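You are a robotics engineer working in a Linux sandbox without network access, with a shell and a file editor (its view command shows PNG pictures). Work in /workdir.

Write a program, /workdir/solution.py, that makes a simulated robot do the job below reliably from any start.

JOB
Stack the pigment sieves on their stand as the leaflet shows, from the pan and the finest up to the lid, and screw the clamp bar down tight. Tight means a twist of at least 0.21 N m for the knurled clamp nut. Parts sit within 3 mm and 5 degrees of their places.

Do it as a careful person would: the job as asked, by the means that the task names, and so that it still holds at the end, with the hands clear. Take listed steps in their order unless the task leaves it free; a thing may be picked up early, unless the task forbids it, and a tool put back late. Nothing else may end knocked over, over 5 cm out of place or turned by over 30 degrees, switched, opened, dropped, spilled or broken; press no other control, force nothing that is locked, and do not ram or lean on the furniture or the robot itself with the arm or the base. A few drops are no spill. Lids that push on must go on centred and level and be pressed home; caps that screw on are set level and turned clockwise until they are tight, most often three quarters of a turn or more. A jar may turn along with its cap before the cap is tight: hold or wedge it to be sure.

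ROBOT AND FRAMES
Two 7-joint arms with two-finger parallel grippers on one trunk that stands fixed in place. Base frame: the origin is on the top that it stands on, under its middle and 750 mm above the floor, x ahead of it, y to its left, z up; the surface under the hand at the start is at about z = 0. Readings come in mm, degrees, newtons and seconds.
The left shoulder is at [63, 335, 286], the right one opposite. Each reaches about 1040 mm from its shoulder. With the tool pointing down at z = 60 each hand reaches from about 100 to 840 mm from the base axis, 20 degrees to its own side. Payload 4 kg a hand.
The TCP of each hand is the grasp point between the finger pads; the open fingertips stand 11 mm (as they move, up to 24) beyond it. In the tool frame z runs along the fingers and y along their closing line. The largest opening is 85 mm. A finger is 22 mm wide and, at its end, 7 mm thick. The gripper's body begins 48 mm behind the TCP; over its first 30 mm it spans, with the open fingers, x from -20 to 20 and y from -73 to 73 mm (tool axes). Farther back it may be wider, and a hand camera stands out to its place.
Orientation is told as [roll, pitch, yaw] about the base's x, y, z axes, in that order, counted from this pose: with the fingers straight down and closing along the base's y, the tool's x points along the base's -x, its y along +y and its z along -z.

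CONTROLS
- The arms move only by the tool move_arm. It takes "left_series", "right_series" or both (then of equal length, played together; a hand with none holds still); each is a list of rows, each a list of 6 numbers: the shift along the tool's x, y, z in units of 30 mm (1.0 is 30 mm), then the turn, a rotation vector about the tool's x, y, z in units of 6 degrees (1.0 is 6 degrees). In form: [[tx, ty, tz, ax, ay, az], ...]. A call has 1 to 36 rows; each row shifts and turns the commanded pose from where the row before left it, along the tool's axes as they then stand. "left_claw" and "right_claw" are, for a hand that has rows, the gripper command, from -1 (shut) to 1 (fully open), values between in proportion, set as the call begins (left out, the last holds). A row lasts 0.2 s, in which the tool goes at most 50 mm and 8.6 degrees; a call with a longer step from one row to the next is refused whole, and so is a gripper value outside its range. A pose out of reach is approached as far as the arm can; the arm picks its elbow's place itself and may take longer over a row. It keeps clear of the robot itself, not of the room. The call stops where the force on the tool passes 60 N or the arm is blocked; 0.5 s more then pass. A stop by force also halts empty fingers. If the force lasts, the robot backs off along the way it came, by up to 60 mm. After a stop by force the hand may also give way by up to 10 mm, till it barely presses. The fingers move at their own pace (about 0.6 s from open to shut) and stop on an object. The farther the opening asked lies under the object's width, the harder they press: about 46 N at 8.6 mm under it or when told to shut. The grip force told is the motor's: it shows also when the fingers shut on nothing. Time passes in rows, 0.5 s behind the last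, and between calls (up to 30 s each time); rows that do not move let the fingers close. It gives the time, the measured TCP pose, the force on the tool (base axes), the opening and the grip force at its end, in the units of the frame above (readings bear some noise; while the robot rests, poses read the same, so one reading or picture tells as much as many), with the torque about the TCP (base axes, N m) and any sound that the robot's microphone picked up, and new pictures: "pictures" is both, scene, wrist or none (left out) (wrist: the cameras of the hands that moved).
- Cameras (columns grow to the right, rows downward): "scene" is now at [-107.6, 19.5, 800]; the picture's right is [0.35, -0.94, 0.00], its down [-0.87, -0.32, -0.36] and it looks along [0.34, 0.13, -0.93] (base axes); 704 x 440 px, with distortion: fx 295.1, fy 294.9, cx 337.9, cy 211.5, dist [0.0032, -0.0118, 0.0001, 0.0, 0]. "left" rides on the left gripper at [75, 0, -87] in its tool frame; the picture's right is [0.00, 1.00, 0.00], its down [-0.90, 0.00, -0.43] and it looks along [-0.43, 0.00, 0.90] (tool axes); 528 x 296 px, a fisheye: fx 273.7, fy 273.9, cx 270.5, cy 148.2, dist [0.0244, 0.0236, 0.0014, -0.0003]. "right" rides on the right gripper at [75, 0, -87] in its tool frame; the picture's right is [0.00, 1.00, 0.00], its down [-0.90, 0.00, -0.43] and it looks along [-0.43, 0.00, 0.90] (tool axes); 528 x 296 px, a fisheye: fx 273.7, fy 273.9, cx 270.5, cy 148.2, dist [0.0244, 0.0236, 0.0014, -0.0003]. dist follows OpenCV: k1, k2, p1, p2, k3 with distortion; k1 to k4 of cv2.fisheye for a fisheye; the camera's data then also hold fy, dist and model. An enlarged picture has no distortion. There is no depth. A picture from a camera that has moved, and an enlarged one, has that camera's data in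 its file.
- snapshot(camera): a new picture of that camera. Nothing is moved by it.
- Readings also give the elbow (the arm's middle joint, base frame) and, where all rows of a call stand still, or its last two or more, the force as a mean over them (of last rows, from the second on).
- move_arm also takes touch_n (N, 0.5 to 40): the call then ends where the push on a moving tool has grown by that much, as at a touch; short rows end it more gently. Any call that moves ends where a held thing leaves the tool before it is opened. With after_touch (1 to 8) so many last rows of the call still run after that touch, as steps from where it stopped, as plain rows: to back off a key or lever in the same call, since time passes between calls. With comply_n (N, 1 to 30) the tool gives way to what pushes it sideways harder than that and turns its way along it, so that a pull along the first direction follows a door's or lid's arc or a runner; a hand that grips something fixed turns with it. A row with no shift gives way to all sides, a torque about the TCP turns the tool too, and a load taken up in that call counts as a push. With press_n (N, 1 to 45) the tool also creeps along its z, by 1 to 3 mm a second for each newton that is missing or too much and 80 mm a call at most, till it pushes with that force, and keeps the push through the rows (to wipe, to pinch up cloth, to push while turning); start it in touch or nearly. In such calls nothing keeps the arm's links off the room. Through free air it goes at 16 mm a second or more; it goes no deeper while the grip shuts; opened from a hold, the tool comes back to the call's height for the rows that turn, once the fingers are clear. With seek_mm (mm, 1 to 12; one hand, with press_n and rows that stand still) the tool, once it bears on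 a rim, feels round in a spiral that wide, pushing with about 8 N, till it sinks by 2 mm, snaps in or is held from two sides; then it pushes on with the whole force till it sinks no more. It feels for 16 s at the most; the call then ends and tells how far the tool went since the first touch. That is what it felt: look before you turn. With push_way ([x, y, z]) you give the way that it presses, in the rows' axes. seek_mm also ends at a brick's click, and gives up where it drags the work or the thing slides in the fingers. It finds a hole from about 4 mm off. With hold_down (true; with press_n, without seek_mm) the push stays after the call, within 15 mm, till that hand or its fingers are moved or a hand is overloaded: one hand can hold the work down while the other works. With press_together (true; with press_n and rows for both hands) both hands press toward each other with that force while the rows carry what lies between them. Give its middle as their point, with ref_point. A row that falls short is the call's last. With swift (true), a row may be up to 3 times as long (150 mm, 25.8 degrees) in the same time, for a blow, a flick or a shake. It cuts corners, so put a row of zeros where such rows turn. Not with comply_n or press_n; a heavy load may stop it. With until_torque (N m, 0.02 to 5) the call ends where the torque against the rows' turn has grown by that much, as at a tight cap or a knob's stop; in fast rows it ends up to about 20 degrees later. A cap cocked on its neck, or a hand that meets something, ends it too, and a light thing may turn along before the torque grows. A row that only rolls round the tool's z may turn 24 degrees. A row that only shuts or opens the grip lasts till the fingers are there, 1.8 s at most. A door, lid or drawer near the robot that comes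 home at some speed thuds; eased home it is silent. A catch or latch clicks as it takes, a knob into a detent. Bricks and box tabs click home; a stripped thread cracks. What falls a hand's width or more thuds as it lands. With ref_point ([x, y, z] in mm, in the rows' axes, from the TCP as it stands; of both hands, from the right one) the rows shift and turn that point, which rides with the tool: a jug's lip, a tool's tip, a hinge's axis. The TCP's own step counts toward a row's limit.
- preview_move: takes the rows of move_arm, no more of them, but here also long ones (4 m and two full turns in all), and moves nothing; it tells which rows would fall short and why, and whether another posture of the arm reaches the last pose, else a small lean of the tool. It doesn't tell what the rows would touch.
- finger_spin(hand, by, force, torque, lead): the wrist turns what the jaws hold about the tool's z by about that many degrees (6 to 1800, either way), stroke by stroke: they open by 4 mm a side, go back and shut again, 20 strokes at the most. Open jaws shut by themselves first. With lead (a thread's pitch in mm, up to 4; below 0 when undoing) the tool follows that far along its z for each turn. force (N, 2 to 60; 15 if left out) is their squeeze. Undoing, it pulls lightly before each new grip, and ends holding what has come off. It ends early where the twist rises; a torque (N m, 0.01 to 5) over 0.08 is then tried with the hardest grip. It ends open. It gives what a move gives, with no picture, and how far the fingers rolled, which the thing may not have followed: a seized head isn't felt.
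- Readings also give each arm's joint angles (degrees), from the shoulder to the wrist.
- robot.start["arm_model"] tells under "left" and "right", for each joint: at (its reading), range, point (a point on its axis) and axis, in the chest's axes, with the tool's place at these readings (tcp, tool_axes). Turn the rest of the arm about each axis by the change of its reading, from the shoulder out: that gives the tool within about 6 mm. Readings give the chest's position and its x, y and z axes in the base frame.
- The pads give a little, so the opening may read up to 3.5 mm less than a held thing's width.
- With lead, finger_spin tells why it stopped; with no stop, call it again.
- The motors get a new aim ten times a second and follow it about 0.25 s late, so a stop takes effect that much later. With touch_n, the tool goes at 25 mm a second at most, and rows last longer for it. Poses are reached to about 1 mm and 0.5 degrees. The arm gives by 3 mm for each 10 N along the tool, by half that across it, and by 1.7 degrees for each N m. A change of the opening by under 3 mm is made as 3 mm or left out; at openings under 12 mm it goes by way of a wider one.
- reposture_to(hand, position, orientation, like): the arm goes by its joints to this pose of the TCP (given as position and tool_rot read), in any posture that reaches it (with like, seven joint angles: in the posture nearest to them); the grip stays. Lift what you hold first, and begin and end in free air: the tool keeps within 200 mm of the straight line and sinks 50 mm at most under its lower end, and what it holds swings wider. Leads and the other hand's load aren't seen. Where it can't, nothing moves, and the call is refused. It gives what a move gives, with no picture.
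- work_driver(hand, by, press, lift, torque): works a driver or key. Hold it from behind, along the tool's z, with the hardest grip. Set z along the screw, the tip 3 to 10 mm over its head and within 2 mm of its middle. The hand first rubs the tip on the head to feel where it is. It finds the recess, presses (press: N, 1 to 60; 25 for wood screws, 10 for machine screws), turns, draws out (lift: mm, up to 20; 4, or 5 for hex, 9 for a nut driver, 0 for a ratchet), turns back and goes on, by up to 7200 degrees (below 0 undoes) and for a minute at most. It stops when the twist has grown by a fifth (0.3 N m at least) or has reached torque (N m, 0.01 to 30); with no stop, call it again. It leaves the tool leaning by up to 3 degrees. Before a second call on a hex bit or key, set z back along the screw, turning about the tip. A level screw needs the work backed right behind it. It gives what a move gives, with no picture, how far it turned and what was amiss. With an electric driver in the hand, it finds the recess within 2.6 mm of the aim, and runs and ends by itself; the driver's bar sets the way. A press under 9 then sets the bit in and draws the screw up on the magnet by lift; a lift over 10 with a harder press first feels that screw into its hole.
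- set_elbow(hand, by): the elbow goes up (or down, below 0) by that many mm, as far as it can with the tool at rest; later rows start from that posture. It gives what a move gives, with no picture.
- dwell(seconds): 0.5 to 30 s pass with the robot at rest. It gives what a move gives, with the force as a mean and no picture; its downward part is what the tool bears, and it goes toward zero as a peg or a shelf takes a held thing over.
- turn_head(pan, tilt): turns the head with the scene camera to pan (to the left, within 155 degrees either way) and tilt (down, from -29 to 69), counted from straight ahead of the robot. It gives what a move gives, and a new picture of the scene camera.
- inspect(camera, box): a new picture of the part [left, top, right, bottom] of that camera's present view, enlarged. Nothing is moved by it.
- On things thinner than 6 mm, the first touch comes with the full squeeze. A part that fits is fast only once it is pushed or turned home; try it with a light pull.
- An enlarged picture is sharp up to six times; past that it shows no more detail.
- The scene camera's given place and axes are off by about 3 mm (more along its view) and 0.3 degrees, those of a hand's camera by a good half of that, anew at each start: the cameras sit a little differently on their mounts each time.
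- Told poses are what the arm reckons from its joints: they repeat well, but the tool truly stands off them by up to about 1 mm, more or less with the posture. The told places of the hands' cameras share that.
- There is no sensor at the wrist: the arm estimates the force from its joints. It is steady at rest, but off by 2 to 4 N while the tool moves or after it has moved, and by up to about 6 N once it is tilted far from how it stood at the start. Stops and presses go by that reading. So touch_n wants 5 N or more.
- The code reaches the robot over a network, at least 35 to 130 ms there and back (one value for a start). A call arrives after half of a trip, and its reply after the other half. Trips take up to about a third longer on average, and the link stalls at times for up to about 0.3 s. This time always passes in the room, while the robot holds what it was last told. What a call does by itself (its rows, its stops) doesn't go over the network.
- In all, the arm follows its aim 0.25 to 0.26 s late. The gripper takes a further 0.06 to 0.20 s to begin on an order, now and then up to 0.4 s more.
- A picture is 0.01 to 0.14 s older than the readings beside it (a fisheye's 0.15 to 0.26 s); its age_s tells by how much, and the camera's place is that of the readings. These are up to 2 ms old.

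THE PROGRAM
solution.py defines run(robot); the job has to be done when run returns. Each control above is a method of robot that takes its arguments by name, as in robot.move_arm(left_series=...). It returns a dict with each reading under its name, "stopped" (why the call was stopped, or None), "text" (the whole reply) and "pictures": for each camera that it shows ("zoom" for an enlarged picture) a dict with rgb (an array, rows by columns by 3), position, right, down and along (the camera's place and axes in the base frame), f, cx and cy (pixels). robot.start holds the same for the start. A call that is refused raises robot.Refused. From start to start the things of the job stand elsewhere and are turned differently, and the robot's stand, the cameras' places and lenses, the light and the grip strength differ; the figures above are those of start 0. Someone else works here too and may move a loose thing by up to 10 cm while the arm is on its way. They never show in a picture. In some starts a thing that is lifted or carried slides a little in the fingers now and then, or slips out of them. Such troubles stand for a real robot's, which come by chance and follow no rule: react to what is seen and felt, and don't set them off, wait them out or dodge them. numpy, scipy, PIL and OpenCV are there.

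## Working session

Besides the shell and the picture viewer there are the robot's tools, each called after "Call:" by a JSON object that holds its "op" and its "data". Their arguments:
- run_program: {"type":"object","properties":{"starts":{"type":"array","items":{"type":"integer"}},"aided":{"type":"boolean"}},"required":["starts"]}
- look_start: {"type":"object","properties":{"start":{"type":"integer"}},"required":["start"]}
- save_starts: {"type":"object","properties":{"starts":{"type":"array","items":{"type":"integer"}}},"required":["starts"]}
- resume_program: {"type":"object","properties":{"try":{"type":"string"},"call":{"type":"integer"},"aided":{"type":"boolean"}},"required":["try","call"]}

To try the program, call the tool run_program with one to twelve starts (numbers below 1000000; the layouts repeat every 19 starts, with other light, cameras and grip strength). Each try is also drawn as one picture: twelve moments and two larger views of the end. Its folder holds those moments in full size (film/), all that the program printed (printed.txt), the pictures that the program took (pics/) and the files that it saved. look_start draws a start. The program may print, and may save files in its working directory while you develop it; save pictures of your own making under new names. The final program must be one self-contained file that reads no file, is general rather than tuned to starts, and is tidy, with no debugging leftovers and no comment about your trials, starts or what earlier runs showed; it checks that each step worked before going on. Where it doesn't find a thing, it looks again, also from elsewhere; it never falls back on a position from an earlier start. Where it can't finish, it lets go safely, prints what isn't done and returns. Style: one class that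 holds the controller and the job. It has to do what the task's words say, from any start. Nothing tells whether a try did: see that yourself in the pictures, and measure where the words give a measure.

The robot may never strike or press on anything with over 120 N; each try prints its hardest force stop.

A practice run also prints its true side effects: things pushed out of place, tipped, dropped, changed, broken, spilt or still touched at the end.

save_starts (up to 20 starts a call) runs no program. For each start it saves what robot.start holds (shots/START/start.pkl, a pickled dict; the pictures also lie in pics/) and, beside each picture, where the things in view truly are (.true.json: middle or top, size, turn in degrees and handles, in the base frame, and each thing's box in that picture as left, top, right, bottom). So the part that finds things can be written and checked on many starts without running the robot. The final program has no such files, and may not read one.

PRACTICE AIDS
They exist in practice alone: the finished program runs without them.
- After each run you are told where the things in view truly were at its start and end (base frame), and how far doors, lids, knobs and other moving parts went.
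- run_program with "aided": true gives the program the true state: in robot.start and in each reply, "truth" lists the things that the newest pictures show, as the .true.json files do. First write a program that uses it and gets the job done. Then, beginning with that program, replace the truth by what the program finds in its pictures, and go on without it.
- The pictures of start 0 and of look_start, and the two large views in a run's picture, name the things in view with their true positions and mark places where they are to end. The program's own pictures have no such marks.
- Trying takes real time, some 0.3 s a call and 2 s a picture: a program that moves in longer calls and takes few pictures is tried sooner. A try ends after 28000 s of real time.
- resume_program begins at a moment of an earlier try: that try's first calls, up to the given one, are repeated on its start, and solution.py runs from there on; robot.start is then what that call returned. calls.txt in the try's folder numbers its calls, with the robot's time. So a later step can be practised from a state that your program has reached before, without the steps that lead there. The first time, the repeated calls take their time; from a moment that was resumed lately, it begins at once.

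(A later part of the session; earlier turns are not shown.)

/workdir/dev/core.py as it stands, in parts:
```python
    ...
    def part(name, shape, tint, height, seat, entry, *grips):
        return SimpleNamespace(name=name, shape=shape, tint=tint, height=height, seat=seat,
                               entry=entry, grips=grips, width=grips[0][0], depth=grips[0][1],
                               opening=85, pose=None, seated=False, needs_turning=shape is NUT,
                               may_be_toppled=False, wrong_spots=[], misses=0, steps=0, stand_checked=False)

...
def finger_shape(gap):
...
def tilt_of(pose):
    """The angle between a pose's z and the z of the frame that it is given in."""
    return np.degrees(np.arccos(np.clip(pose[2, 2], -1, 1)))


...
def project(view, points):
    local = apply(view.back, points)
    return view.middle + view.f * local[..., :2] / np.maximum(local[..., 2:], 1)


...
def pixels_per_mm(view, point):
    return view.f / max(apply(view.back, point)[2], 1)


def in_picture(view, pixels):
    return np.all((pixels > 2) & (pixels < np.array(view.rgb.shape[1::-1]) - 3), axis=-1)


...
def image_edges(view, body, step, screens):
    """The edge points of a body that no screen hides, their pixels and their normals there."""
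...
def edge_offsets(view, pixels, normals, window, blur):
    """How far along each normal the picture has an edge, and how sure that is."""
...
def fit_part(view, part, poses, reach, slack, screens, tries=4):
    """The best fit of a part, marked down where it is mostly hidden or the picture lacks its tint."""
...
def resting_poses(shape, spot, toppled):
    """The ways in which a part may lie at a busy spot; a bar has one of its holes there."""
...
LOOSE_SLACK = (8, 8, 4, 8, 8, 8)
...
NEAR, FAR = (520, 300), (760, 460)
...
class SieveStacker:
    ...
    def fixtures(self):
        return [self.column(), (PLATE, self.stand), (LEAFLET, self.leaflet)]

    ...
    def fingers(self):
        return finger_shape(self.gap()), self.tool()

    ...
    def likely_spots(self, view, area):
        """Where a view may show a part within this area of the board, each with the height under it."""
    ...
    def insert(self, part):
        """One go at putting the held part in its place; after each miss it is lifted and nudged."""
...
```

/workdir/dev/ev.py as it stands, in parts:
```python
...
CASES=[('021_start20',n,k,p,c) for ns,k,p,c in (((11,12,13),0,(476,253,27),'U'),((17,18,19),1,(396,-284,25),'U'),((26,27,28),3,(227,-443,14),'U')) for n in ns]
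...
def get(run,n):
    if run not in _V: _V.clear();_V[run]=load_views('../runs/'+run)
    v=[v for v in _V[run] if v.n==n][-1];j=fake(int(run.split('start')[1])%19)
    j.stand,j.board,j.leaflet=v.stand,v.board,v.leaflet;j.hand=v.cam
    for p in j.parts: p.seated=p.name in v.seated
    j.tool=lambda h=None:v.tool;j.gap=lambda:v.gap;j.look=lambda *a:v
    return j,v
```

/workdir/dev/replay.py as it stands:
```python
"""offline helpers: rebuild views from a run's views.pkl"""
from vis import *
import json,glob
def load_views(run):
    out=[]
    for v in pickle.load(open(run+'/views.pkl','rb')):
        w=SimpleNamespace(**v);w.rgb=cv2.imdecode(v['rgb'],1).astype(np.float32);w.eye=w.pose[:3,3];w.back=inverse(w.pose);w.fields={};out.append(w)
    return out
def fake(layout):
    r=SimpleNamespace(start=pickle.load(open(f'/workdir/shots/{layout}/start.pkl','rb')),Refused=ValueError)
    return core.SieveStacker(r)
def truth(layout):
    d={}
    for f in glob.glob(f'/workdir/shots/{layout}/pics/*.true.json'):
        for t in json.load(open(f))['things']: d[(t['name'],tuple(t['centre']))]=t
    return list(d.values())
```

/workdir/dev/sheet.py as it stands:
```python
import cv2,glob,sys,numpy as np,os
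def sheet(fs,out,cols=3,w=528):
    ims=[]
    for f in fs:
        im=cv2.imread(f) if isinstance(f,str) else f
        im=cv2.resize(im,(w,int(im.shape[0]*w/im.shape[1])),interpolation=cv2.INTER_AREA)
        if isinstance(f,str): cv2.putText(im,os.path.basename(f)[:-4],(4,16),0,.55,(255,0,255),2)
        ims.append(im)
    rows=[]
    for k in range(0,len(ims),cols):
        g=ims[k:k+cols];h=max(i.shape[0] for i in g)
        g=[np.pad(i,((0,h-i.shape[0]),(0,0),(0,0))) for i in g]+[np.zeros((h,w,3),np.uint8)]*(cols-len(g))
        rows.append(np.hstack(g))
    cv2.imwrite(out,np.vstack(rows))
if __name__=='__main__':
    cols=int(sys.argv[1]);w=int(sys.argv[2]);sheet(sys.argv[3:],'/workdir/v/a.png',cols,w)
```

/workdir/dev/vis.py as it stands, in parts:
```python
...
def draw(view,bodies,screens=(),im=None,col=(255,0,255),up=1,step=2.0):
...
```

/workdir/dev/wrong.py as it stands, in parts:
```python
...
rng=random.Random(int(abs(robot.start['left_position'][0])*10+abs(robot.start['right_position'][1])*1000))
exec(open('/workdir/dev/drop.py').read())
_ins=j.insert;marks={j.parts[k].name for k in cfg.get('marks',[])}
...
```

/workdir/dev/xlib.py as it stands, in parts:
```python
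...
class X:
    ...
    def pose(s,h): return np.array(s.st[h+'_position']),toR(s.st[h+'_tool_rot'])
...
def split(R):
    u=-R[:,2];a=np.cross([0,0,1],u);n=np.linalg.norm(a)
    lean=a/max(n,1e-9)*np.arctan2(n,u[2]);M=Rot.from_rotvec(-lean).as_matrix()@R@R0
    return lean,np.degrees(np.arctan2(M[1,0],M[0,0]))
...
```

Call:
{"op": "run_program", "data": {"starts": [55,127,137,138,144,145]}}

```text
start 55: the program ran to its end; ended at 751 s after 524 calls; force stops 0; side effects: sifter green was dropped, not set down; sifter blue was dropped, not set down; sifter bar was dropped, not set down; sifter nut2 was dropped, not set down; picture: runs/024_start55/film.png
truly, at the start (base frame, mm): steel pan middle [465.0, 110.0, 27.0], turned -107.0 degrees; blue test sieve middle [693.0, -259.0, 14.0], turned 93.0 degrees; green test sieve middle [562.0, 89.0, 25.0], turned -177.0 degrees; yellow test sieve middle [397.0, -236.0, 25.0], turned -9.0 degrees; orange test sieve middle [490.0, 294.0, 25.0], turned 103.0 degrees; red test sieve middle [472.0, -417.0, 23.0], turned -124.0 degrees; sieve lid middle [620.0, -231.0, 22.0], turned 84.0 degrees; clamp bar middle [620.0, -50.0, 17.0], turned 90.0 degrees; knurled clamp nut middle [423.0, 320.0, 10.0], turned -71.0 degrees; knurled clamp nut middle [627.0, 76.0, 18.0], turned 99.0 degrees; pigment sieves leaflet middle [203.0, 11.0, 133.0], turned 95.0 degrees; sieve stand middle [520.0, -50.0, 110.0], turned 90.0 degrees; pigment sieves work board middle [505.0, -50.0, 5.0], turned 90.0 degrees
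truly, at the end (base frame, mm): steel pan middle [521.0, -50.0, 41.0], turned -108.0 degrees; blue test sieve middle [521.0, -50.0, 65.0], turned 37.0 degrees; green test sieve middle [521.0, -50.0, 86.0], turned 167.0 degrees; yellow test sieve middle [522.0, -50.0, 108.0], turned 15.0 degrees; orange test sieve middle [522.0, -50.0, 130.0], turned 65.0 degrees; red test sieve middle [522.0, -50.0, 152.0], turned 3.0 degrees; sieve lid middle [522.0, -50.0, 171.0], turned 104.0 degrees; clamp bar middle [521.0, -50.0, 190.0], turned -90.0 degrees; knurled clamp nut middle [520.0, 10.0, 210.0], turned 162.0 degrees; knurled clamp nut middle [520.0, -110.0, 210.0], turned -2.0 degrees; wet room sliding door middle [290.0, 773.0, 311.0], slid to 1060.0 (shut 0.0, open 1060.0)
truly, parts that move: wet room sliding door slides from 0 (shut) to 1060 (open) mm: 1060 at the start, 1060 to 1060 on the way, 1060 at the end
The sieves are stacked and both clamp nuts are tight.

start 127: the program ran to its end; ended at 1131 s after 649 calls; force stops 12, the hardest at 94 N; side effects: none; picture: runs/024_start127/film.png
truly, at the start (base frame, mm): steel pan middle [414.0, -86.0, 27.0], turned 8.0 degrees; blue test sieve middle [224.0, 437.0, 25.0], turned -151.0 degrees; green test sieve middle [180.0, -237.0, 25.0], turned 105.0 degrees; yellow test sieve middle [323.0, 242.0, 25.0], turned 115.0 degrees; orange test sieve middle [214.0, -146.0, 25.0], turned 134.0 degrees; red test sieve middle [358.0, 452.0, 25.0], turned 150.0 degrees; sieve lid middle [196.0, 242.0, 22.0], turned 42.0 degrees; clamp bar middle [139.0, 106.0, 15.0], turned 124.0 degrees; knurled clamp nut middle [312.0, -225.0, 18.0], turned -112.0 degrees; knurled clamp nut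 middle [263.0, -39.0, 18.0], turned 2.0 degrees; sieve stand middle [280.0, 100.0, 110.0], turned -90.0 degrees; pigment sieves leaflet middle [578.0, 150.0, 133.0], turned -89.0 degrees; pigment sieves work board middle [295.0, 100.0, 5.0], turned -90.0 degrees
truly, at the end (base frame, mm): steel pan middle [266.0, 314.0, 41.0], turned 75.0 degrees; blue test sieve middle [266.0, 313.0, 65.0], turned -165.0 degrees; green test sieve middle [266.0, 313.0, 86.0], turned 177.0 degrees; yellow test sieve middle [266.0, 312.0, 108.0], turned 141.0 degrees; orange test sieve middle [265.0, 312.0, 130.0], turned -127.0 degrees; red test sieve middle [265.0, 311.0, 152.0], turned 144.0 degrees; sieve lid middle [265.0, 310.0, 171.0], turned 54.0 degrees; clamp bar middle [268.0, 334.0, 181.0], turned -178.0 degrees; knurled clamp nut middle [312.0, -225.0, 18.0], turned -112.0 degrees; knurled clamp nut middle [263.0, -39.0, 18.0], turned 2.0 degrees; wet room sliding door middle [510.0, -723.0, 311.0], slid to 1060.0 (shut 0.0, open 1060.0); pigment sieves leaflet middle [578.0, 150.0, 133.0], turned -89.0 degrees; sieve stand middle [267.0, 314.0, 110.0], turned -17.0 degrees
truly, parts that move: wet room sliding door slides from 0 (shut) to 1060 (open) mm: 1060 at the start, 1060 to 1060 on the way, 1060 at the end
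Stopped: the clamp bar would not go into its place.
Not done: clamp bar, first clamp nut, second clamp nut.

start 137: the program ran to its end; ended at 640 s after 272 calls; force stops 0; side effects: none; picture: runs/024_start137/film.png
truly, at the start (base frame, mm): steel pan middle [354.0, -88.0, 27.0], turned 51.0 degrees; blue test sieve middle [183.0, 298.0, 21.0], turned 52.0 degrees; green test sieve middle [296.0, -192.0, 25.0], turned -36.0 degrees; yellow test sieve middle [454.0, 47.0, 25.0], turned -109.0 degrees; orange test sieve middle [291.0, -306.0, 25.0], turned 58.0 degrees; red test sieve middle [297.0, 206.0, 25.0], turned 38.0 degrees; sieve lid middle [186.0, 208.0, 19.0], turned 138.0 degrees; clamp bar middle [183.0, -9.0, 15.0], turned -55.0 degrees; knurled clamp nut middle [381.0, -183.0, 18.0], turned -70.0 degrees; knurled clamp nut middle [207.0, -277.0, 18.0], turned -36.0 degrees; pigment sieves leaflet middle [657.0, 36.0, 133.0], turned -77.0 degrees; sieve stand middle [330.0, 50.0, 110.0], turned -90.0 degrees; pigment sieves work board middle [345.0, 50.0, 5.0], turned -90.0 degrees; wet room sliding door middle [559.0, -773.0, 311.0], slid to 1060.0 (shut 0.0, open 1060.0)
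truly, at the end (base frame, mm): steel pan middle [331.0, 85.0, 57.0], turned 7.0 degrees; blue test sieve middle [183.0, 298.0, 21.0], turned 52.0 degrees; green test sieve middle [296.0, -192.0, 25.0], turned -36.0 degrees; yellow test sieve middle [454.0, 47.0, 25.0], turned -109.0 degrees; orange test sieve middle [291.0, -306.0, 25.0], turned 58.0 degrees; red test sieve middle [297.0, 206.0, 25.0], turned 38.0 degrees; sieve lid middle [185.0, 208.0, 19.0], turned 138.0 degrees; clamp bar middle [183.0, -9.0, 15.0], turned -55.0 degrees; knurled clamp nut middle [381.0, -183.0, 18.0], turned -70.0 degrees; knurled clamp nut middle [207.0, -277.0, 18.0], turned -36.0 degrees; wet room sliding door middle [559.0, -773.0, 311.0], slid to 1060.0 (shut 0.0, open 1060.0)
truly, parts that move: wet room sliding door slides from 0 (shut) to 1060 (open) mm: 1060 at the start, 1060 to 1060 on the way, 1060 at the end
Stopped: the pan would not go into its place.
Not done: pan, blue 45 um sieve, green 63 um sieve, yellow 90 um sieve, orange 125 um sieve, red 180 um sieve, lid, clamp bar, first clamp nut, second clamp nut.

start 138: the program ran to its end; ended at 673 s after 474 calls; force stops 0; side effects: sifter blue was dropped, not set down; sifter bar was dropped, not set down; sifter green was dropped, not set down; picture: runs/024_start138/film.png
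truly, at the start (base frame, mm): steel pan middle [398.0, 186.0, 27.0], turned -37.0 degrees; blue test sieve middle [560.0, -296.0, 25.0], turned 85.0 degrees; green test sieve middle [430.0, 369.0, 22.0], turned 97.0 degrees; yellow test sieve middle [492.0, -197.0, 25.0], turned -36.0 degrees; orange test sieve middle [598.0, 142.0, 25.0], turned -34.0 degrees; red test sieve middle [663.0, -144.0, 22.0], turned -14.0 degrees; sieve lid middle [376.0, -303.0, 22.0], turned 36.0 degrees; clamp bar middle [645.0, -9.0, 17.0], turned 96.0 degrees; knurled clamp nut middle [644.0, 240.0, 18.0], turned 54.0 degrees; knurled clamp nut middle [575.0, 368.0, 12.0], turned 103.0 degrees; pigment sieves leaflet middle [222.0, 8.0, 133.0], turned 85.0 degrees; sieve stand middle [520.0, 0.0, 110.0], turned 90.0 degrees; pigment sieves work board middle [505.0, 0.0, 5.0], turned 90.0 degrees
truly, at the end (base frame, mm): steel pan middle [520.0, 0.0, 41.0], turned -58.0 degrees; blue test sieve middle [521.0, 0.0, 65.0], turned 167.0 degrees; green test sieve middle [521.0, 0.0, 86.0], turned -56.0 degrees; yellow test sieve middle [522.0, 1.0, 108.0], turned -14.0 degrees; orange test sieve middle [522.0, 1.0, 130.0], turned -57.0 degrees; red test sieve middle [521.0, 0.0, 152.0], turned 30.0 degrees; sieve lid middle [521.0, 0.0, 171.0], turned 69.0 degrees; clamp bar middle [521.0, 0.0, 190.0], turned 90.0 degrees; knurled clamp nut middle [520.0, -60.0, 210.0], turned 48.0 degrees; knurled clamp nut middle [520.0, 60.0, 210.0], turned -17.0 degrees
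The sieves are stacked and both clamp nuts are tight.

start 144: the program ran to its end; ended at 947 s after 570 calls; force stops 1, the hardest at 73 N; side effects: sifter bar was dropped, not set down; sifter orange was dropped, not set down; sifter lid was dropped, not set down; picture: runs/024_start144/film.png
truly, at the start (base frame, mm): steel pan middle [415.0, 82.0, 27.0], turned -103.0 degrees; blue test sieve middle [615.0, -249.0, 25.0], turned -123.0 degrees; green test sieve middle [671.0, 188.0, 20.0], turned 169.0 degrees; yellow test sieve middle [403.0, -53.0, 25.0], turned -138.0 degrees; orange test sieve middle [392.0, 340.0, 25.0], turned 57.0 degrees; red test sieve middle [384.0, -171.0, 25.0], turned 78.0 degrees; sieve lid middle [445.0, -265.0, 20.0], turned 22.0 degrees; clamp bar middle [656.0, -46.0, 16.0], turned 47.0 degrees; knurled clamp nut middle [505.0, 337.0, 18.0], turned 72.0 degrees; knurled clamp nut middle [550.0, 434.0, 18.0], turned 105.0 degrees; pigment sieves leaflet middle [212.0, 21.0, 133.0], turned 96.0 degrees; sieve stand middle [520.0, 100.0, 110.0], turned 90.0 degrees; pigment sieves work board middle [505.0, 100.0, 5.0], turned 90.0 degrees
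truly, at the end (base frame, mm): steel pan middle [491.0, 28.0, 47.0], turned -73.0 degrees; blue test sieve middle [386.0, -90.0, 25.0], turned -92.0 degrees; green test sieve middle [394.0, -157.0, 25.0], turned -146.0 degrees; yellow test sieve middle [323.0, 6.0, 27.0], turned 4.0 degrees; orange test sieve middle [325.0, -19.0, 27.0], turned -179.0 degrees; red test sieve middle [328.0, -44.0, 28.0], turned 177.0 degrees; sieve lid middle [327.0, -122.0, 14.0], turned -158.0 degrees; clamp bar middle [518.0, -1.0, 37.0], turned 60.0 degrees; knurled clamp nut middle [505.0, 337.0, 18.0], turned 72.0 degrees; knurled clamp nut middle [550.0, 434.0, 18.0], turned 105.0 degrees
Stopped: the clamp bar would not go into its place.
Not done: clamp bar, first clamp nut, second clamp nut.

start 145: the program ran to its end; ended at 798 s after 545 calls; force stops 0; side effects: sifter blue was dropped, not set down; sifter red was dropped, not set down; sifter nut1 was dropped, not set down; sifter nut2 was dropped, not set down; picture: runs/024_start145/film.png
truly, at the start (base frame, mm): steel pan middle [402.0, 43.0, 27.0], turned 67.0 degrees; blue test sieve middle [618.0, -305.0, 25.0], turned 165.0 degrees; green test sieve middle [650.0, 271.0, 25.0], turned 110.0 degrees; yellow test sieve middle [485.0, -198.0, 25.0], turned -119.0 degrees; orange test sieve middle [555.0, 171.0, 25.0], turned -106.0 degrees; red test sieve middle [545.0, -385.0, 25.0], turned -92.0 degrees; sieve lid middle [394.0, -297.0, 22.0], turned 87.0 degrees; clamp bar middle [631.0, -151.0, 17.0], turned 90.0 degrees; knurled clamp nut middle [557.0, 321.0, 9.0], turned 153.0 degrees; knurled clamp nut middle [457.0, 325.0, 7.0], turned -85.0 degrees; sieve stand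 middle [520.0, -50.0, 110.0], turned 90.0 degrees; pigment sieves work board middle [505.0, -50.0, 5.0], turned 90.0 degrees; pigment sieves leaflet middle [220.0, 39.0, 133.0], turned 93.0 degrees
truly, at the end (base frame, mm): steel pan middle [520.0, -50.0, 41.0], turned 48.0 degrees; blue test sieve middle [521.0, -50.0, 65.0], turned -143.0 degrees; green test sieve middle [521.0, -50.0, 86.0], turned 74.0 degrees; yellow test sieve middle [521.0, -50.0, 108.0], turned -92.0 degrees; orange test sieve middle [521.0, -50.0, 130.0], turned -124.0 degrees; red test sieve middle [521.0, -50.0, 152.0], turned -72.0 degrees; sieve lid middle [522.0, -50.0, 171.0], turned 111.0 degrees; clamp bar middle [521.0, -49.0, 190.0], turned 90.0 degrees; knurled clamp nut middle [520.0, 10.0, 210.0], turned -50.0 degrees; knurled clamp nut middle [520.0, -110.0, 210.0], turned 160.0 degrees; wet room sliding door middle [290.0, 773.0, 311.0], slid to 1060.0 (shut 0.0, open 1060.0)
truly, parts that move: wet room sliding door slides from 0 (shut) to 1060 (open) mm: 1060 at the start, 1060 to 1060 on the way, 1060 at the end
The sieves are stacked and both clamp nuts are tight.
```

```bash
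cd /workdir && python3 dev/brief.py runs/024* | sed 's/DEV //g' | cut -c1-760
```

```text
024_start127 reposture | pan: p f-0 I f8 | blue: p f0 DOWN f7 p f1 off9 I STAND I f8 | green: p f0 DOWN f8 p f-0 I f9 | yellow: p f-1 I f8 | orange: p f1 I drop z150 short noway DROP@308.6 HUNT p p | red: p f1  short DROP@344.0 HUNT p f-0 I f7 | lid: p f0 DOWN f6 p f-0  short DROP@417.1 HUNT p f0 drop z22 short DROP@466.7 HUNT p f-1 I  short noway DROP@517.4 HUNT p f-0 I f8 | bar: p f-1 DOWN drop z77 short noway DROP@602.8 HUNT p f-0 off3 I f34 STAND  short noway I DROP@676.0 HUNT p f-0 DOWN f3 p f-1 I  short noway DROP@734.8 HUNT p f-1 I f33 f34 f29 f29 DOWN f4 p f0 I f32 f32 f31 f22 DOWN STOP(the force on the tool passed its limit at 89 N) short noway DOWN STOP(the force on the tool passed its limit at 80 N) short noway DOWN STOP(the force on the t
024_start137 | pan: p f-1 I drop z172 SND short noway DROP@100.5 HUNT p p p p reposture f-0 p p p noway noway noway noway p noway p HUNT p p p p p p p p noway noway p HUNT p p p p p p p p p HUNT reposture p p p p p p p noway noway noway noway noway noway noway p noway noway noway noway noway p HUNT p p noway noway noway reposture || 639.5 real 929 s cpu 362 s | an, blue 45 um sieve, green 63 um sieve, yellow 90 um sieve, orange 125 um sieve, red 180 um sieve, lid, clamp bar, first clamp nut, second clamp nut.
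024_start138 reposture | pan: p f-1 I f7 | blue: p f-0 off9 I  short noway DROP@129.3 HUNT p f0 I STAND  short noway I DROP@186.9 HUNT p f-0 I f16 f8 | green: p f-0 I drop z258 SND short noway DROP@264.5 HUNT p f1 I f8 | yellow: p f-0 I drop z129 short noway DROP@324.4 HUNT p p f-0 I f8 | orange: p f-1 I f8 | red: p f1 DOWN f8 p f0 I f9 | lid: p f-1 I f9 | bar: p f0 off15 I noway noway I DOWN  short noway DROP@498.8 HUNT p f-0 DOWN f6 p f0 I STAND I f10 | first: p f0 off6 I STAND I f7 | second: p f0 off3 I f7 || 672.9 real 956 s cpu 128 s | The sieves are stacked and both clamp nuts are tight.
024_start144 reposture reposture | pan: p f1 I f8 | blue: p f0 drop z70 short DROP@134.9 HUNT p f-0 off5 I STAND I f8 | green: p f-0 DOWN f8 p f-1 I f10 | yellow: p f-1 I f8 | orange: p f-0 I drop z260 SND short noway DROP@306.7 HUNT p p f-0 I f9 | red: p f-1 I f9 | lid: p f-0 I drop z255 SND short noway DROP@406.2 HUNT p f-1 I f9 short | bar: p f-1 DOWN drop z106 short noway DROP@471.7 HUNT p f-2 off3 I f24 short DOWN STOP( the arm was blocked; the commanded pose is no) short noway I STOP( the arm was blocked; the commanded pose is no) short noway STAND noway STOP( the arm was blocked; the commanded pose is no) short short I f-1 DOWN  short noway DROP@561.9 HUNT p STOP(: the force on the tool passed its limit at 73) short noway p STOP(the arm was bl
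024_start145 | pan: p p p p f0 I f8 | blue: p f0 off5 I drop z258 SND short noway DROP@162.3 HUNT p f0 I STAND I f9 | green: p f-0 I f9 | yellow: p f-1 I drop z86 short noway DROP@277.4 HUNT p f-1 I f9 | orange: p f0 I f9 | red: p f-1 I drop z256 SND short noway DROP@373.7 HUNT p f0 I f9 | lid: p f-0 I drop z117 SND short noway DROP@431.1 HUNT p f-0 I f9 | bar: p f0 off3 I f14 f26 f6 | first: p p f-1 off3 I drop z257 SND short noway DROP@562.7 HUNT p f0 I f15 f14 f14 f15 f14 DOWN f5 p f-0 I f15 f15 f8 | second: p f0 off15 I drop z258 SND short noway DROP@703.3 HUNT p f0 DOWN f2 p reposture f-1 I STAND I f7 || 797.9 real 1123 s cpu 134 s | The sieves are stacked and both clamp nuts are tight.
024_start55 | pan: p f-1 I f8 | blue: p f0 off5 I drop z258 SND short noway DROP@128.0 HUNT p f1 DOWN f8 p f-0 I STAND I f8 | green: p f0 I drop z259 SND short noway DROP@236.6 HUNT p f0 I f8 | yellow: p f-0 drop z85 short DROP@294.0 HUNT p f0 I f8 | orange: p f0 I f9 | red: p f0 I f8 | lid: p f-0 I drop z180 short  short DROP@419.8 HUNT p | bar: p p f1 off3 I STAND drop z275 SND short noway I DROP@498.6 HUNT p f-0 I f8 | first: p f0 off6 I drop z258 SND short noway DROP@562.8 HUNT p p f0 DOWN  short noway DROP@602.6 HUNT p f0 DOWN f2 p f-0 I STAND I f8 | second: p f-0 off3 I f14 STAND I f7 || 751.2 real 1033 s cpu 134 s | The sieves are stacked and both clamp nuts are tight.
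```

```bash
cd /workdir && awk '{t=$1+0} t>=625 && t<=850' runs/024_start127/trace.txt | grep -v "move_arm None \['hardest\|fit#.*measure_seat\|fit#.*check_hold" | sed 's/; the commanded pose.*F \[/ F [/; s/ J \[.*//; s/ (.\..s)$//; s/the force on the tool changed.*/touch/' | cut -c1-150 | grep -v "touch$" | head -120
```

```text
 629.7   travel l [346.1 281.1 143.7] lean 4 tw -32 gap 40.0
 629.7   fit#72 sight 0.94 [356.1 280.2  16.2] tilt 0.5
 631.9   fit#73 sight 0.91 [356.  280.3  16.9] tilt 1.2
 636.3   feel left [-0.7 -0.1 -0.5] l [356.5 279.8  38.5] lean 0 tw -30 gap 40.0
 638.9   check_hold held [-1.6 -0.  23.6] pitch -1.2 meas True
 638.9  DEV off3
 638.9  > insert clamp bar
 644.7   travel l [283.5  98.  253.8] lean 1 tw -41 gap 24.0
 644.7   check_hold held [-0.9  0.8 24.7] pitch -0.1 meas True
 644.7   measure_seat [-2.7  0.8]
 650.2   feel left [ 0.6 -0.4 33.7] l [280.4  99.1 240.4] lean 0 tw -40 gap 24.0
 651.4   check_hold held [-0.7  0.7 24.8] pitch 0.1 meas True
 651.4   measure_seat None
 651.4   > find_stand_again clamp bar
 656.5     travel l [511.9 429.5 388.4] lean 0 tw -12 gap 24.0
 657.6    fit#77 find_stand_again 0.62 [282.9  99.5  -1. ] tilt 0.2
 663.6       send stopped: stopped in row 16 (left hand): the held thing left the tool F [2.0, 2.6, -0.5]
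 663.6      move short of [282.7  98.5 295. ] l [302.1 128.5 301.8] lean 1 tw -74 gap 0.0
 663.6     travel FAILED to [282.7  98.5 295. ] l [302.1 128.5 301.8] lean 1 tw -74 gap 0.0
 668.5     travel l [282.3  98.  295.6] lean 0 tw 80 gap 0.0
 668.5     fit#78 gauge_stand 0.00 [282.7  98.5   0. ] tilt 0.0
 668.5     fit#78 gauge_stand 0.30 [283.   99.5  -0.2] tilt 0.1
 672.0     travel l [282.7  98.8 295. ] lean 0 tw -0 gap 0.0
 672.0     fit#79 gauge_stand 0.65 [280.   98.8  -1.5] tilt 0.2
 672.0     fit#79 gauge_stand 0.74 [280.   98.9   0.2] tilt 0.1
 672.0    gauge_stand left [-0.   0.9  0.9] [282.7  98.5]
 672.0  > insert clamp bar
 674.6   travel l [283.4  98.6 254.3] lean 0 tw -41 gap 0.0
 676.0   check_hold DROPPED
 676.0  > hunt clamp bar
 679.4    travel l [510.7 430.  390. ] lean 0 tw -12 gap 40.0
 680.5   identify clamp  [369, 207, 17, 0] (18.2s)
 680.5  > pick clamp bar
 702.2   travel l [369.1 205.9 138.8] lean 0 tw 91 gap 40.0
 702.2   fit#80 sight 0.85 [364.7 204.4  22.7] tilt 7.7
 704.4   fit#81 sight 0.81 [364.6 204.9  23. ] tilt 7.8
 708.9   feel left [ 0.3  0.2 -0.5] l [363.  201.6  38.5] lean 0 tw 91 gap 40.0
 711.7   check_hold held [ 3.5  0.7 17.5] pitch -4.3 meas True
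 711.7  > set_down
 713.6   travel l [352.2 277.8  97.5] lean 4 tw 75 gap 25.2
 713.6   check_hold held [ 3.5  0.5 16.5] pitch -3.5 meas True
 717.8   feel left [-0.   1.   3.2] l [351.6 277.6  35.6] lean 4 tw 76 gap 25.2
 720.4  > pick clamp bar
 721.8   travel l [354.5 281.5 139.2] lean 0 tw 70 gap 40.0
 721.8   fit#84 sight 0.89 [355.1 281.2  15.5] tilt 2.7
 724.0   fit#85 sight 0.84 [355.8 281.3  16.9] tilt 0.5
 728.4   feel left [ 0.6  0.  -0.8] l [355.5 280.8  38.2] lean 0 tw 69 gap 40.0
 731.6   check_hold held [ 0.4 -0.2 22.6] pitch -0.6 meas True
 731.6  > insert clamp bar
 733.6     send stopped: stopped in row 4 (left hand): the held thing left the tool F [1.6, 0.9, -2.1]
 733.6    move short of [355.6 280.8 280. ] l [355.1 281.1 216.9] lean 0 tw 69 gap 0.0
 733.6   travel FAILED to [282.5  99.1 252.6] l [355.1 281.1 216.9] lean 0 tw 69 gap 0.0
 734.8   check_hold DROPPED
 734.8  > hunt clamp bar
 737.4    travel l [508.9 430.8 390.1] lean 0 tw -12 gap 40.0
 738.5   identify clamp  [345, 287, 17, 0] (19.8s)
 738.5  > pick clamp bar
 761.3   travel l [343.9 285.6 140.4] lean 0 tw 61 gap 40.0
 761.3   fit#87 sight 0.90 [344.5 288.2  16.5] tilt 0.1
 763.6   fit#88 sight 0.82 [344.3 288.6  16.3] tilt 0.4
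 768.1   feel left [ 0.1 -0.4 -0.7] l [344.8 288.5  38.3] lean 0 tw 60 gap 40.0
 770.8   check_hold held [-0.5 -0.2 23.5] pitch -0.4 meas True
 770.8  > insert clamp bar
 779.1   travel l [282.8  98.3 253.3] lean 0 tw -41 gap 24.0
 779.1   check_hold held [-0.6  0.8 22.9] pitch 0.0 meas True
 779.1   measure_seat [0. 0.]
 782.6   feel left [ 0.  -0.4 33.1] l [283.2  98.1 238. ] lean 0 tw -41 gap 24.0
 783.9   check_hold held [-0.4  0.9 22.7] pitch 0.2 meas True
 783.9   measure_seat [0. 0.]
 788.4   feel left [-0.3  0.3 33.8] l [285.3  97.8 238.5] lean 0 tw -41 gap 24.0
 789.6   check_hold held [ 0.3  0.7 24.3] pitch 2.4 meas True
 789.6   measure_seat [0. 0.]
 795.4   feel left [ 0.9  0.3 29.3] l [282.5  97.8 235.6] lean 2 tw -39 gap 24.0
 796.7   check_hold held [ 0.1  0.8 22. ] pitch 5.4 meas True
 796.7   measure_seat [0. 0.]
 800.6   feel left [ 1.9  0.2 29.1] l [283.3  97.  233.1] lean 5 tw -37 gap 24.0
 801.9   check_hold held [-0.3  1.  21.9] pitch 10.9 meas True
 801.9  > set_down
 808.4   travel l [359.8 278.9  98.9] lean 11 tw -24 gap 24.0
 808.4   check_hold held [-0.6  0.2 22.7] pitch -169.9 meas True
 812.6   feel left [1.  0.1 4. ] l [359.6 279.   37.8] lean 11 tw -24 gap 24.0
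 815.6  > pick clamp bar
 817.1   travel l [356.4 280.7 137.5] lean 1 tw -29 gap 40.5
 817.1   fit#96 sight 0.92 [356.3 281.5  16. ] tilt 1.1
 819.3   fit#97 sight 0.91 [356.2 281.8  17. ] tilt 0.6
 823.7   feel left [-0.1  0.1  0.2] l [356.4 281.8  39.2] lean 0 tw -30 gap 40.5
 826.6   check_hold held [-0.7  0.3 24.6] pitch -1.2 meas True
 826.6  > insert clamp bar
 832.3   travel l [283.4  98.6 255.1] lean 1 tw -41 gap 24.0
 832.3   check_hold held [ 0.5  0.9 24.2] pitch -178.3 meas True
 832.3   measure_seat [0. 0.]
 836.0   feel left [-0.3  1.2 32.4] l [284.9  97.4 238.6] lean 1 tw -40 gap 24.0
 837.2   check_hold held [ 0.2  0.8 24.4] pitch 3.0 meas True
 837.2   measure_seat [0. 0.]
 840.9   feel left [ 1.   0.6 32.2] l [285.4  97.1 238.6] lean 3 tw -39 gap 24.0
 842.2   check_hold held [ 0.3  0.9 24.7] pitch 4.8 meas True
 842.2   measure_seat [0. 0.]
 847.9   feel left [ 2.   0.5 31.1] l [282.8  96.6 237.8] lean 4 tw -38 gap 24.0
 849.1   check_hold held [ 0.4  0.7 25.1] pitch 6.7 meas True
 849.1   measure_seat [0. 0.]
```

```bash
cd /workdir && f() { awk -v a=$2 -v b=$3 '{t=$1+0} t>=a && t<=b' runs/$1/trace.txt | grep -v "move_arm None \['hardest\|fit#.*measure_seat" | sed 's/; the commanded pose.*F \[/ F [/; s/ J \[.*//; s/ (.\..s)$//; s/the force on the tool changed.*/touch/' | cut -c1-150 | grep -v "touch$"; }; f 024_start127 849.2 872 | head -24; echo ----; f 024_start144 440 446 | head; echo ...; f 024_start144 497 545 | head -60
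```

```text
 853.9   feel left [ 2.9  0.7 21.6] l [283.5  97.8 228.8] lean 6 tw -37 gap 24.0
 856.0    fit#103 check_hold 0.77 [281.7  98.7 233.1] tilt 172.8
 856.0   check_hold held [ 0.9  0.5 22.4] pitch -165.5 meas True
 856.0  > set_down
 862.6     send stopped: stopped in row 6 (left hand): the force on the tool passed its limit at 89 N (the readings are from after the stop) F [-2.7, 
 862.6    move short of [359.2 278.5  99.5] l [360.7 283.1 215.9] lean 15 tw -24 gap 24.0
 862.6   travel FAILED to [359.2 278.5  99.5] l [360.7 283.1 215.9] lean 15 tw -24 gap 24.0
 862.6    fit#104 check_hold 0.76 [354.2 288.6 196.7] tilt 1.5
 862.6   check_hold held [-3.2  0.1 20.8] pitch 13.7 meas True
 862.6  > set_down
 864.8     send stopped: stopped in row 5 (left hand): the force on the tool passed its limit at 80 N (the readings are from after the stop) F [-6.4, 
 864.8    move short of [361.3 286.4  99.4] l [365.1 292.2 214.8] lean 13 tw -9 gap 24.0
 864.8   travel FAILED to [361.3 286.4  99.4] l [365.1 292.2 214.8] lean 13 tw -9 gap 24.0
 864.8    fit#105 check_hold 0.70 [353.6 297.  195.8] tilt 4.0
 864.8   check_hold held [-7.9 -0.2 21.3] pitch 16.6 meas True
 864.8  > set_down
 866.6     send stopped: stopped in row 4 (left hand): the force on the tool passed its limit at 88 N (the readings are from after the stop) F [-1.3, 
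 866.6    move short of [361.9 269.2  99.6] l [364.8 283.6 213.5] lean 14 tw -16 gap 24.5
 866.6   travel FAILED to [361.9 269.2  99.6] l [364.8 283.6 213.5] lean 14 tw -16 gap 24.5
 866.6    fit#106 check_hold 0.75 [351.  292.1 196.7] tilt 0.8
 866.6   check_hold held [-11.7  -0.4  20.2] pitch 14.7 meas True
 866.6  > set_down
 868.9     send stopped: stopped in row 5 (left hand): the force on the tool passed its limit at 84 N (the readings are from after the stop) F [-1.5, 
 868.9    move short of [368.2 331.4  99.5] l [372.9 304.4 211.1] lean 13 tw -4 gap 24.5
----
 443.5   travel r [520.5  99.8 217.2] lean 1 tw -1 gap 24.1
 443.5    fit#59 check_hold 0.73 [520.  100.1 191.4] tilt 0.5
 443.5   check_hold held [ 0.1 -0.5 25.8] pitch 0.0 meas True
 443.5   measure_seat [0.4 0. ]
...
 498.1   feel left [-0.3 -0.3 -1.9] r [590.2 -77.9  37.2] lean 0 tw 18 gap 40.0
 500.7    fit#66 check_hold 0.87 [588.7 -77.7  75.5] tilt 0.9
 500.7   check_hold held [-1.1 -0.3 22.6] pitch -1.1 meas True
 500.7  DEV off3
 500.7  > insert clamp bar
 506.2   travel r [523.4 100.8 253.3] lean 1 tw 48 gap 24.1
 506.2    fit#67 check_hold 0.73 [523.1 100.7 230. ] tilt 0.9
 506.2   check_hold held [-0.6 -0.3 23.2] pitch -0.3 meas True
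 506.2   measure_seat [-1.5  0.6]
 512.8   feel left [-1.1  0.3 24.3] r [521.1 101.6 229.6] lean 0 tw 47 gap 24.1
 514.1   move short of [521.5 100.7 253.2] r [518.9 100.6 229.9] lean 2 tw 48 gap 24.1
 514.1    fit#68 check_hold 0.76 [517.9  99.4 207.7] tilt 8.5
 514.1   check_hold held [-1.1 -0.4 22.3] pitch -8.3 meas True
 514.1  > set_down
 516.6     send stopped: stopped in row 3 (right hand): the arm was blocked F [-3.2, -2.1, -7.3]
 516.6    move short of [518.9 100.6 280. ] r [517.3  99.7 230.6] lean 6 tw 48 gap 24.1
 516.6   travel FAILED to [522.3 -81.2  99. ] r [517.3  99.7 230.6] lean 6 tw 48 gap 24.1
 516.6    fit#69 check_hold 0.74 [514.7  98.  209.1] tilt 9.0
 516.6   check_hold held [-0.7 -0.6 21.7] pitch -4.7 meas True
 516.6  > insert clamp bar
 518.8     send stopped: stopped in row 3 (right hand): the arm was blocked F [-0.2, -0.2, -6.7]
 518.8    move short of [517.3  99.7 280. ] r [517.5 100.  231. ] lean 10 tw 48 gap 24.1
 518.8   travel FAILED to [523.2  98.5 251.7] r [517.5 100.  231. ] lean 10 tw 48 gap 24.1
 518.8    fit#70 check_hold 0.73 [513.6  97.4 208.2] tilt 11.7
 518.8   check_hold held [-0.6 -0.6 23.3] pitch -3.6 meas True
 518.8   > find_stand_again clamp bar
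 518.8      route none
 518.8     travel FAILED to [ 510. -430.  390.] r [517.5 100.  231. ] lean 10 tw 48 gap 24.1
 521.5      send stopped: stopped in row 2 (right hand): the arm was blocked F [-1.2, -2.8, -7.8]
 521.5     move short of [517.5 100.  340. ] r [517.7 100.6 231.8] lean 12 tw 48 gap 24.1
 521.5      move_arm None ['stops so far: 3']
 525.7       move_arm None ['stops so far: 3']
 529.8     move short of [ 510. -430.  390.] r [ 503.8 -434.1  400.6] lean 2 tw 10 gap 24.1
 530.8    fit#71 find_stand_again 0.00 [491.1 -15.9   0. ] tilt 0.0
 530.8        move_arm None ['stops so far: 3']
 535.2     travel r [511.4  91.3 296.2] lean 0 tw -80 gap 24.1
 535.2     fit#72 gauge_stand 0.00 [537.6 114.6   0. ] tilt 0.0
 535.2     fit#72 gauge_stand 0.02 [537.5 114.7  -0.2] tilt 0.0
 535.2        move_arm None ['stops so far: 3']
 540.7     travel r [513.2  88.7 294.2] lean 0 tw 80 gap 24.1
 540.7     fit#73 gauge_stand 0.00 [525.6  87.6   0. ] tilt 0.0
 540.7     fit#73 gauge_stand 0.03 [524.6  86.7   0.1] tilt 0.0
 540.7        move_arm None ['stops so far: 3']
 544.0     travel r [512.1  90.7 294.7] lean 0 tw 0 gap 24.1
 544.0     fit#74 gauge_stand 0.00 [519.6  99.6   0. ] tilt 0.0
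 544.0     fit#74 gauge_stand 0.09 [520.2  99.6  -0.3] tilt 0.1
 544.0    gauge_stand right [ 0.4 -1.5 -3.5] [522.6  99.6]
 544.0  > insert clamp bar
 544.0      move_arm None ['stops so far: 3']
```

```bash
cd /workdir && f() { awk -v a=$2 -v b=$3 '{t=$1+0} t>=a && t<=b' runs/$1/trace.txt | grep -v "move_arm None \['hardest\|fit#.*measure_seat" | sed 's/; the commanded pose.*F \[/ F [/; s/ J \[.*//; s/ (.\..s)$//; s/the force on the tool changed.*/touch/' | cut -c1-130 | grep -v "touch$"; }; f 024_start137 100 235 | head -50; python3 dev/sheet.py 4 380 runs/024_start137/fit/01[2-9].jpg
```

```text
 100.5   check_hold DROPPED
 100.5  > hunt pan
 105.7    travel r [ 508.6 -430.7  390.4] lean 0 tw 12 gap 70.3
 106.7   identify pan [324, -23, 56, 93] (25.9s)
 106.7  > pick pan
 138.1   travel l [373.5  49.3 135.8] lean 47 tw -68 gap 70.3
 138.1   fit#11 sight 0.37 [343.4 -38.2  56.7] tilt 107.6
 139.5   identify pan [160, 183, 36, 142]
 139.5  > pick pan
 155.3   travel l [135.8 140.1 147.2] lean 27 tw 16 gap 70.3
 155.3   fit#12 sight 0.39 [180.7 203.3  31.4] tilt 92.3
 157.3   identify pan [271, 83, 46, 123]
 157.3  > pick pan
 169.4   travel l [239.5  82.4 152.8] lean 14 tw 67 gap 70.3
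 169.4   fit#13 sight 0.35 [295.5  73.3  47.1] tilt 93.6
 170.9   identify pan [216, -36, 42, 64] (10.3s)
 170.9  > pick pan
 186.0    travel l [509.8 430.1 391. ] lean 0 tw -12 gap 85.3
 186.0    DEV reposture
 186.0    from [15.8, 23.8, 47.8, 67.1, -17.2, 96.0, 27.5]
 186.0    to [-11.8, 20.5, 1.0, 65.9, 0.1, 93.6, 12.7] [510.0, 430.2, 390.7]
 192.5   travel r [194.  -47.4 158.1] lean 10 tw -40 gap 70.3
 192.5   fit#14 sight 0.54 [210.2 -48.4  25.3] tilt 103.9
 194.9   fit#15 sight 0.58 [216.4 -40.1  43.4] tilt 69.6
 199.5   feel left [ 0.4  0.  -0.4] r [208.9 -44.8  59.7] lean 1 tw -30 gap 70.3
 203.8  > pick pan
 205.4   travel r [187.8 -57.  155.9] lean 15 tw -42 gap 69.9
 205.4   fit#16 sight 0.47 [210.4 -45.7  40.2] tilt 99.5
 207.3   identify pan [299, -23, 52, 91] (10.0s)
 207.3  > pick pan
 221.5   travel r [298.7 -22.8 282.2] lean 0 tw 7 gap 84.8
 221.5   identify pan [-41, -225, 35, 137] (13.4s)
 221.5  > pick pan
 221.5    preview_move None ["right hand would fall short: row 5, 6, 7 (row 5: the arm would meet the robot's body; short by 38.0 
 221.5   travel FAILED to [ -45.2 -158.6  137.2] r [298.7 -22.8 282.2] lean 0 tw 7 gap 84.8
 221.5    preview_move None ["right hand would fall short: row 7, 8, 9 (row 7: the arm would meet the robot's body; short by 35.0 
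 221.5   travel FAILED to [ -45.2 -158.6  137.2] r [298.7 -22.8 282.2] lean 0 tw 7 gap 84.8
```

View /workdir/v/a.png

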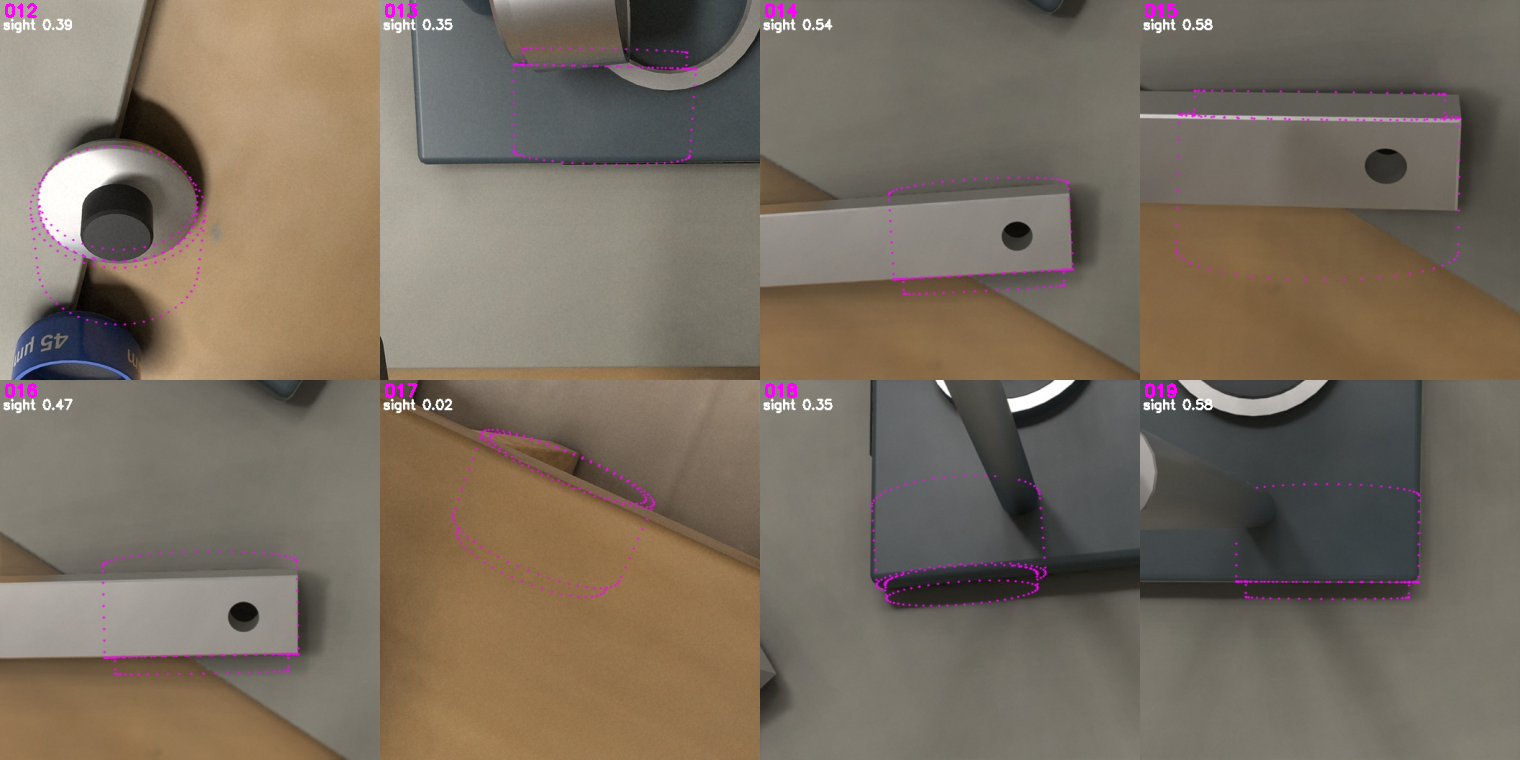

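```bash
cd /workdir/dev && export OMP_NUM_THREADS=1 OPENBLAS_NUM_THREADS=1 && cat > /tmp/t.py <<'E'
import sys;sys.path.insert(0,'/workdir/dev')
from ev import *
import re,collections
def cells(view, body, screens):
    scale = pixels_per_mm(view, body[1][:3, 3]); window = max(0.4 * scale, 1.0)
    _, pixels, normals = image_edges(view, body, 1.0, screens)
    shown = in_picture(view, pixels); pixels, normals = pixels[shown], normals[shown]
    offsets, sure = edge_offsets(view, pixels, normals, window, window / 3)
    order = np.argsort(-sure)
    return sure[order][np.unique(np.rint((pixels + offsets[:, None] * normals) / (1.5 * scale))[order], axis=0, return_index=True)[1]]
S=collections.defaultdict(list)
for run,n,k,p,c in CASES:
    j,v=get(run,n);part=j.parts[k];part.may_be_toppled=True;scr=[*j.fixtures(),j.fingers()]
    f=fit_part(v,part,resting_poses(part.shape,(p[0]+5,p[1]-4,7),True),22,LOOSE_SLACK,scr,3);e=cells(v,(part.shape,f.pose),scr)
    S[('nut' if k>7 else 'lid' if k==6 else 'big')+c].append('%.2f/%.2f/%d'%(f.score,e.mean(),(e-.3).sum()))
for k in S: print(k,*sorted(S[k])[:9])
L=open('/workdir/runs/024_start137/trace.txt').read()
for m in list(re.finditer(r'fit#(\d+) sight ([\d.]+) \[(.*?)\]',L))[2:22]:
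    j,v=get('024_start137',int(m.group(1)));part=j.parts[0];part.may_be_toppled=True;scr=[*j.fixtures(),j.fingers()];p=np.array(m.group(3).split(),float)
    f=fit_part(v,part,resting_poses(part.shape,(p[0],p[1],p[2]-27),True),22,LOOSE_SLACK,scr,3);e=cells(v,(part.shape,f.pose),scr)
    print('false',m.group(1),'%.2f/%.2f/%d'%(f.score,e.mean(),(e-.3).sum()),f.pose[:3,3].round(),round(tilt_of(f.pose)),end=' | ')
print()
V=load_views('/workdir/runs/024_start137');k=0
for v in [v for v in V if v.t>100][:60]:
    px=project(v,np.array([331,85,57.]))
    if not in_picture(v,px) or k>5: continue
    j.stand,j.board,j.leaflet=v.stand,v.board,v.leaflet;scr=j.fixtures()+([(finger_shape(v.gap),v.tool)] if v.tool is not None else [])
    f=fit_part(v,part,resting_poses(part.shape,(335,80,25),True),24,LOOSE_SLACK,scr,3);e=cells(v,(part.shape,f.pose),scr)
    print('true',v.cam,v.t,'%.2f/%.2f/%d'%(f.score,e.mean(),(e-.3).sum()),f.pose[:3,3].round(),round(tilt_of(f.pose)),'ppmm %.1f'%pixels_per_mm(v,f.pose[:3,3]),[ (s[:2]-(331,85)).round().tolist() for s in j.likely_spots(v,FAR) if np.hypot(*(s[:2]-(331,85)))<60])
    im=draw(v,[(part.shape,f.pose)],scr,up=2,step=3);r=int(140*pixels_per_mm(v,f.pose[:3,3]));x,y=(2*px).astype(int);cv2.imwrite(f'/tmp/c{k}.png',im[max(0,y-r):y+r,max(0,x-r):x+r]);k+=1
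E
python3 /tmp/t.py; cd ..; python3 dev/sheet.py 6 260 /tmp/c[0-5].png
```

```text
bigU 0.55/0.59/104 0.57/0.60/98 0.68/0.68/131 0.68/0.75/153 0.72/0.79/166 0.74/0.81/174 0.74/0.84/183 0.76/0.83/185 0.76/0.84/188
lidU 0.76/0.78/96 0.84/0.85/118 0.85/0.87/115
bigO 0.65/0.74/129 0.79/0.86/155 0.83/0.86/162
lidO 0.72/0.74/105 0.76/0.79/116 0.80/0.84/134
nutU 0.32/0.37/8 0.63/0.67/42 0.63/0.68/42 0.65/0.70/47 0.65/0.72/47 0.66/0.69/44 0.66/0.77/49 0.67/0.71/46 0.70/0.74/48
nutL 0.62/0.63/54 0.63/0.64/55 0.63/0.68/43 0.67/0.68/53 0.70/0.78/56 0.75/0.82/53 0.81/0.88/42
big- 0.18/0.33/5 0.22/0.51/21 0.36/0.43/17
false 11 0.14/0.15/-23 [337. -37.  56.] 65 | false 12 0.49/0.44/40 [187. 194.  21.] 159 | false 13 0.29/0.33/5 [294.  82.  49.] 90 | false 14 0.32/0.37/12 [213. -48.  16.] 83 | false 15 0.49/0.43/22 [216. -41.  41.] 70 | false 16 0.61/0.31/1 [201. -40.  29.] 93 | false 17 0.00/0.28/-2 [ -47. -215.   31.] 97 | false 18 0.61/0.32/2 [300.  -9.  43.] 69 | false 19 0.59/0.53/32 [354. -21.  51.] 94 | false 20 0.32/0.40/21 [393. 102.  54.] 62 | false 21 0.52/0.48/28 [354. 138.  47.] 63 | false 22 0.37/0.37/18 [314. 185.  44.] 65 | false 23 0.63/0.56/38 [307. -25.  78.] 90 | false 24 0.56/0.49/29 [205. -54.  12.] 119 | false 25 0.26/0.32/3 [197. -40.  44.] 91 | false 26 0.61/0.53/35 [206. -54.   8.] 107 | false 27 0.45/0.24/-9 [216. -39.  48.] 112 | false 28 0.56/0.53/36 [206. -53.  10.] 111 | false 29 0.47/0.26/-6 [218. -36.  57.] 112 | false 30 0.60/0.51/34 [206. -54.  10.] 113 | 
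true scene 106.7 0.42/0.42/24 [340.  59.  54.] 92 ppmm 1.1 [[19.0, 23.0]]
true scene 106.7 0.41/0.45/40 [320.  48.  53.] 130 ppmm 1.1 [[18.0, 23.0]]
true left 139.5 0.47/0.49/47 [326.  59.  48.] 68 ppmm 1.6 [[-33.0, 41.0], [37.0, 43.0]]
true left 170.9 0.36/0.38/30 [325.  56.  49.] 27 ppmm 1.7 [[16.0, 23.0]]
true right 221.5 0.41/0.48/42 [334.  58.  56.] 109 ppmm 1.4 [[11.0, 48.0], [-15.0, 48.0], [0.0, 32.0]]
true scene 257.5 0.42/0.45/41 [329.  46.  36.] 11 ppmm 1.1 [[21.0, 24.0]]
```

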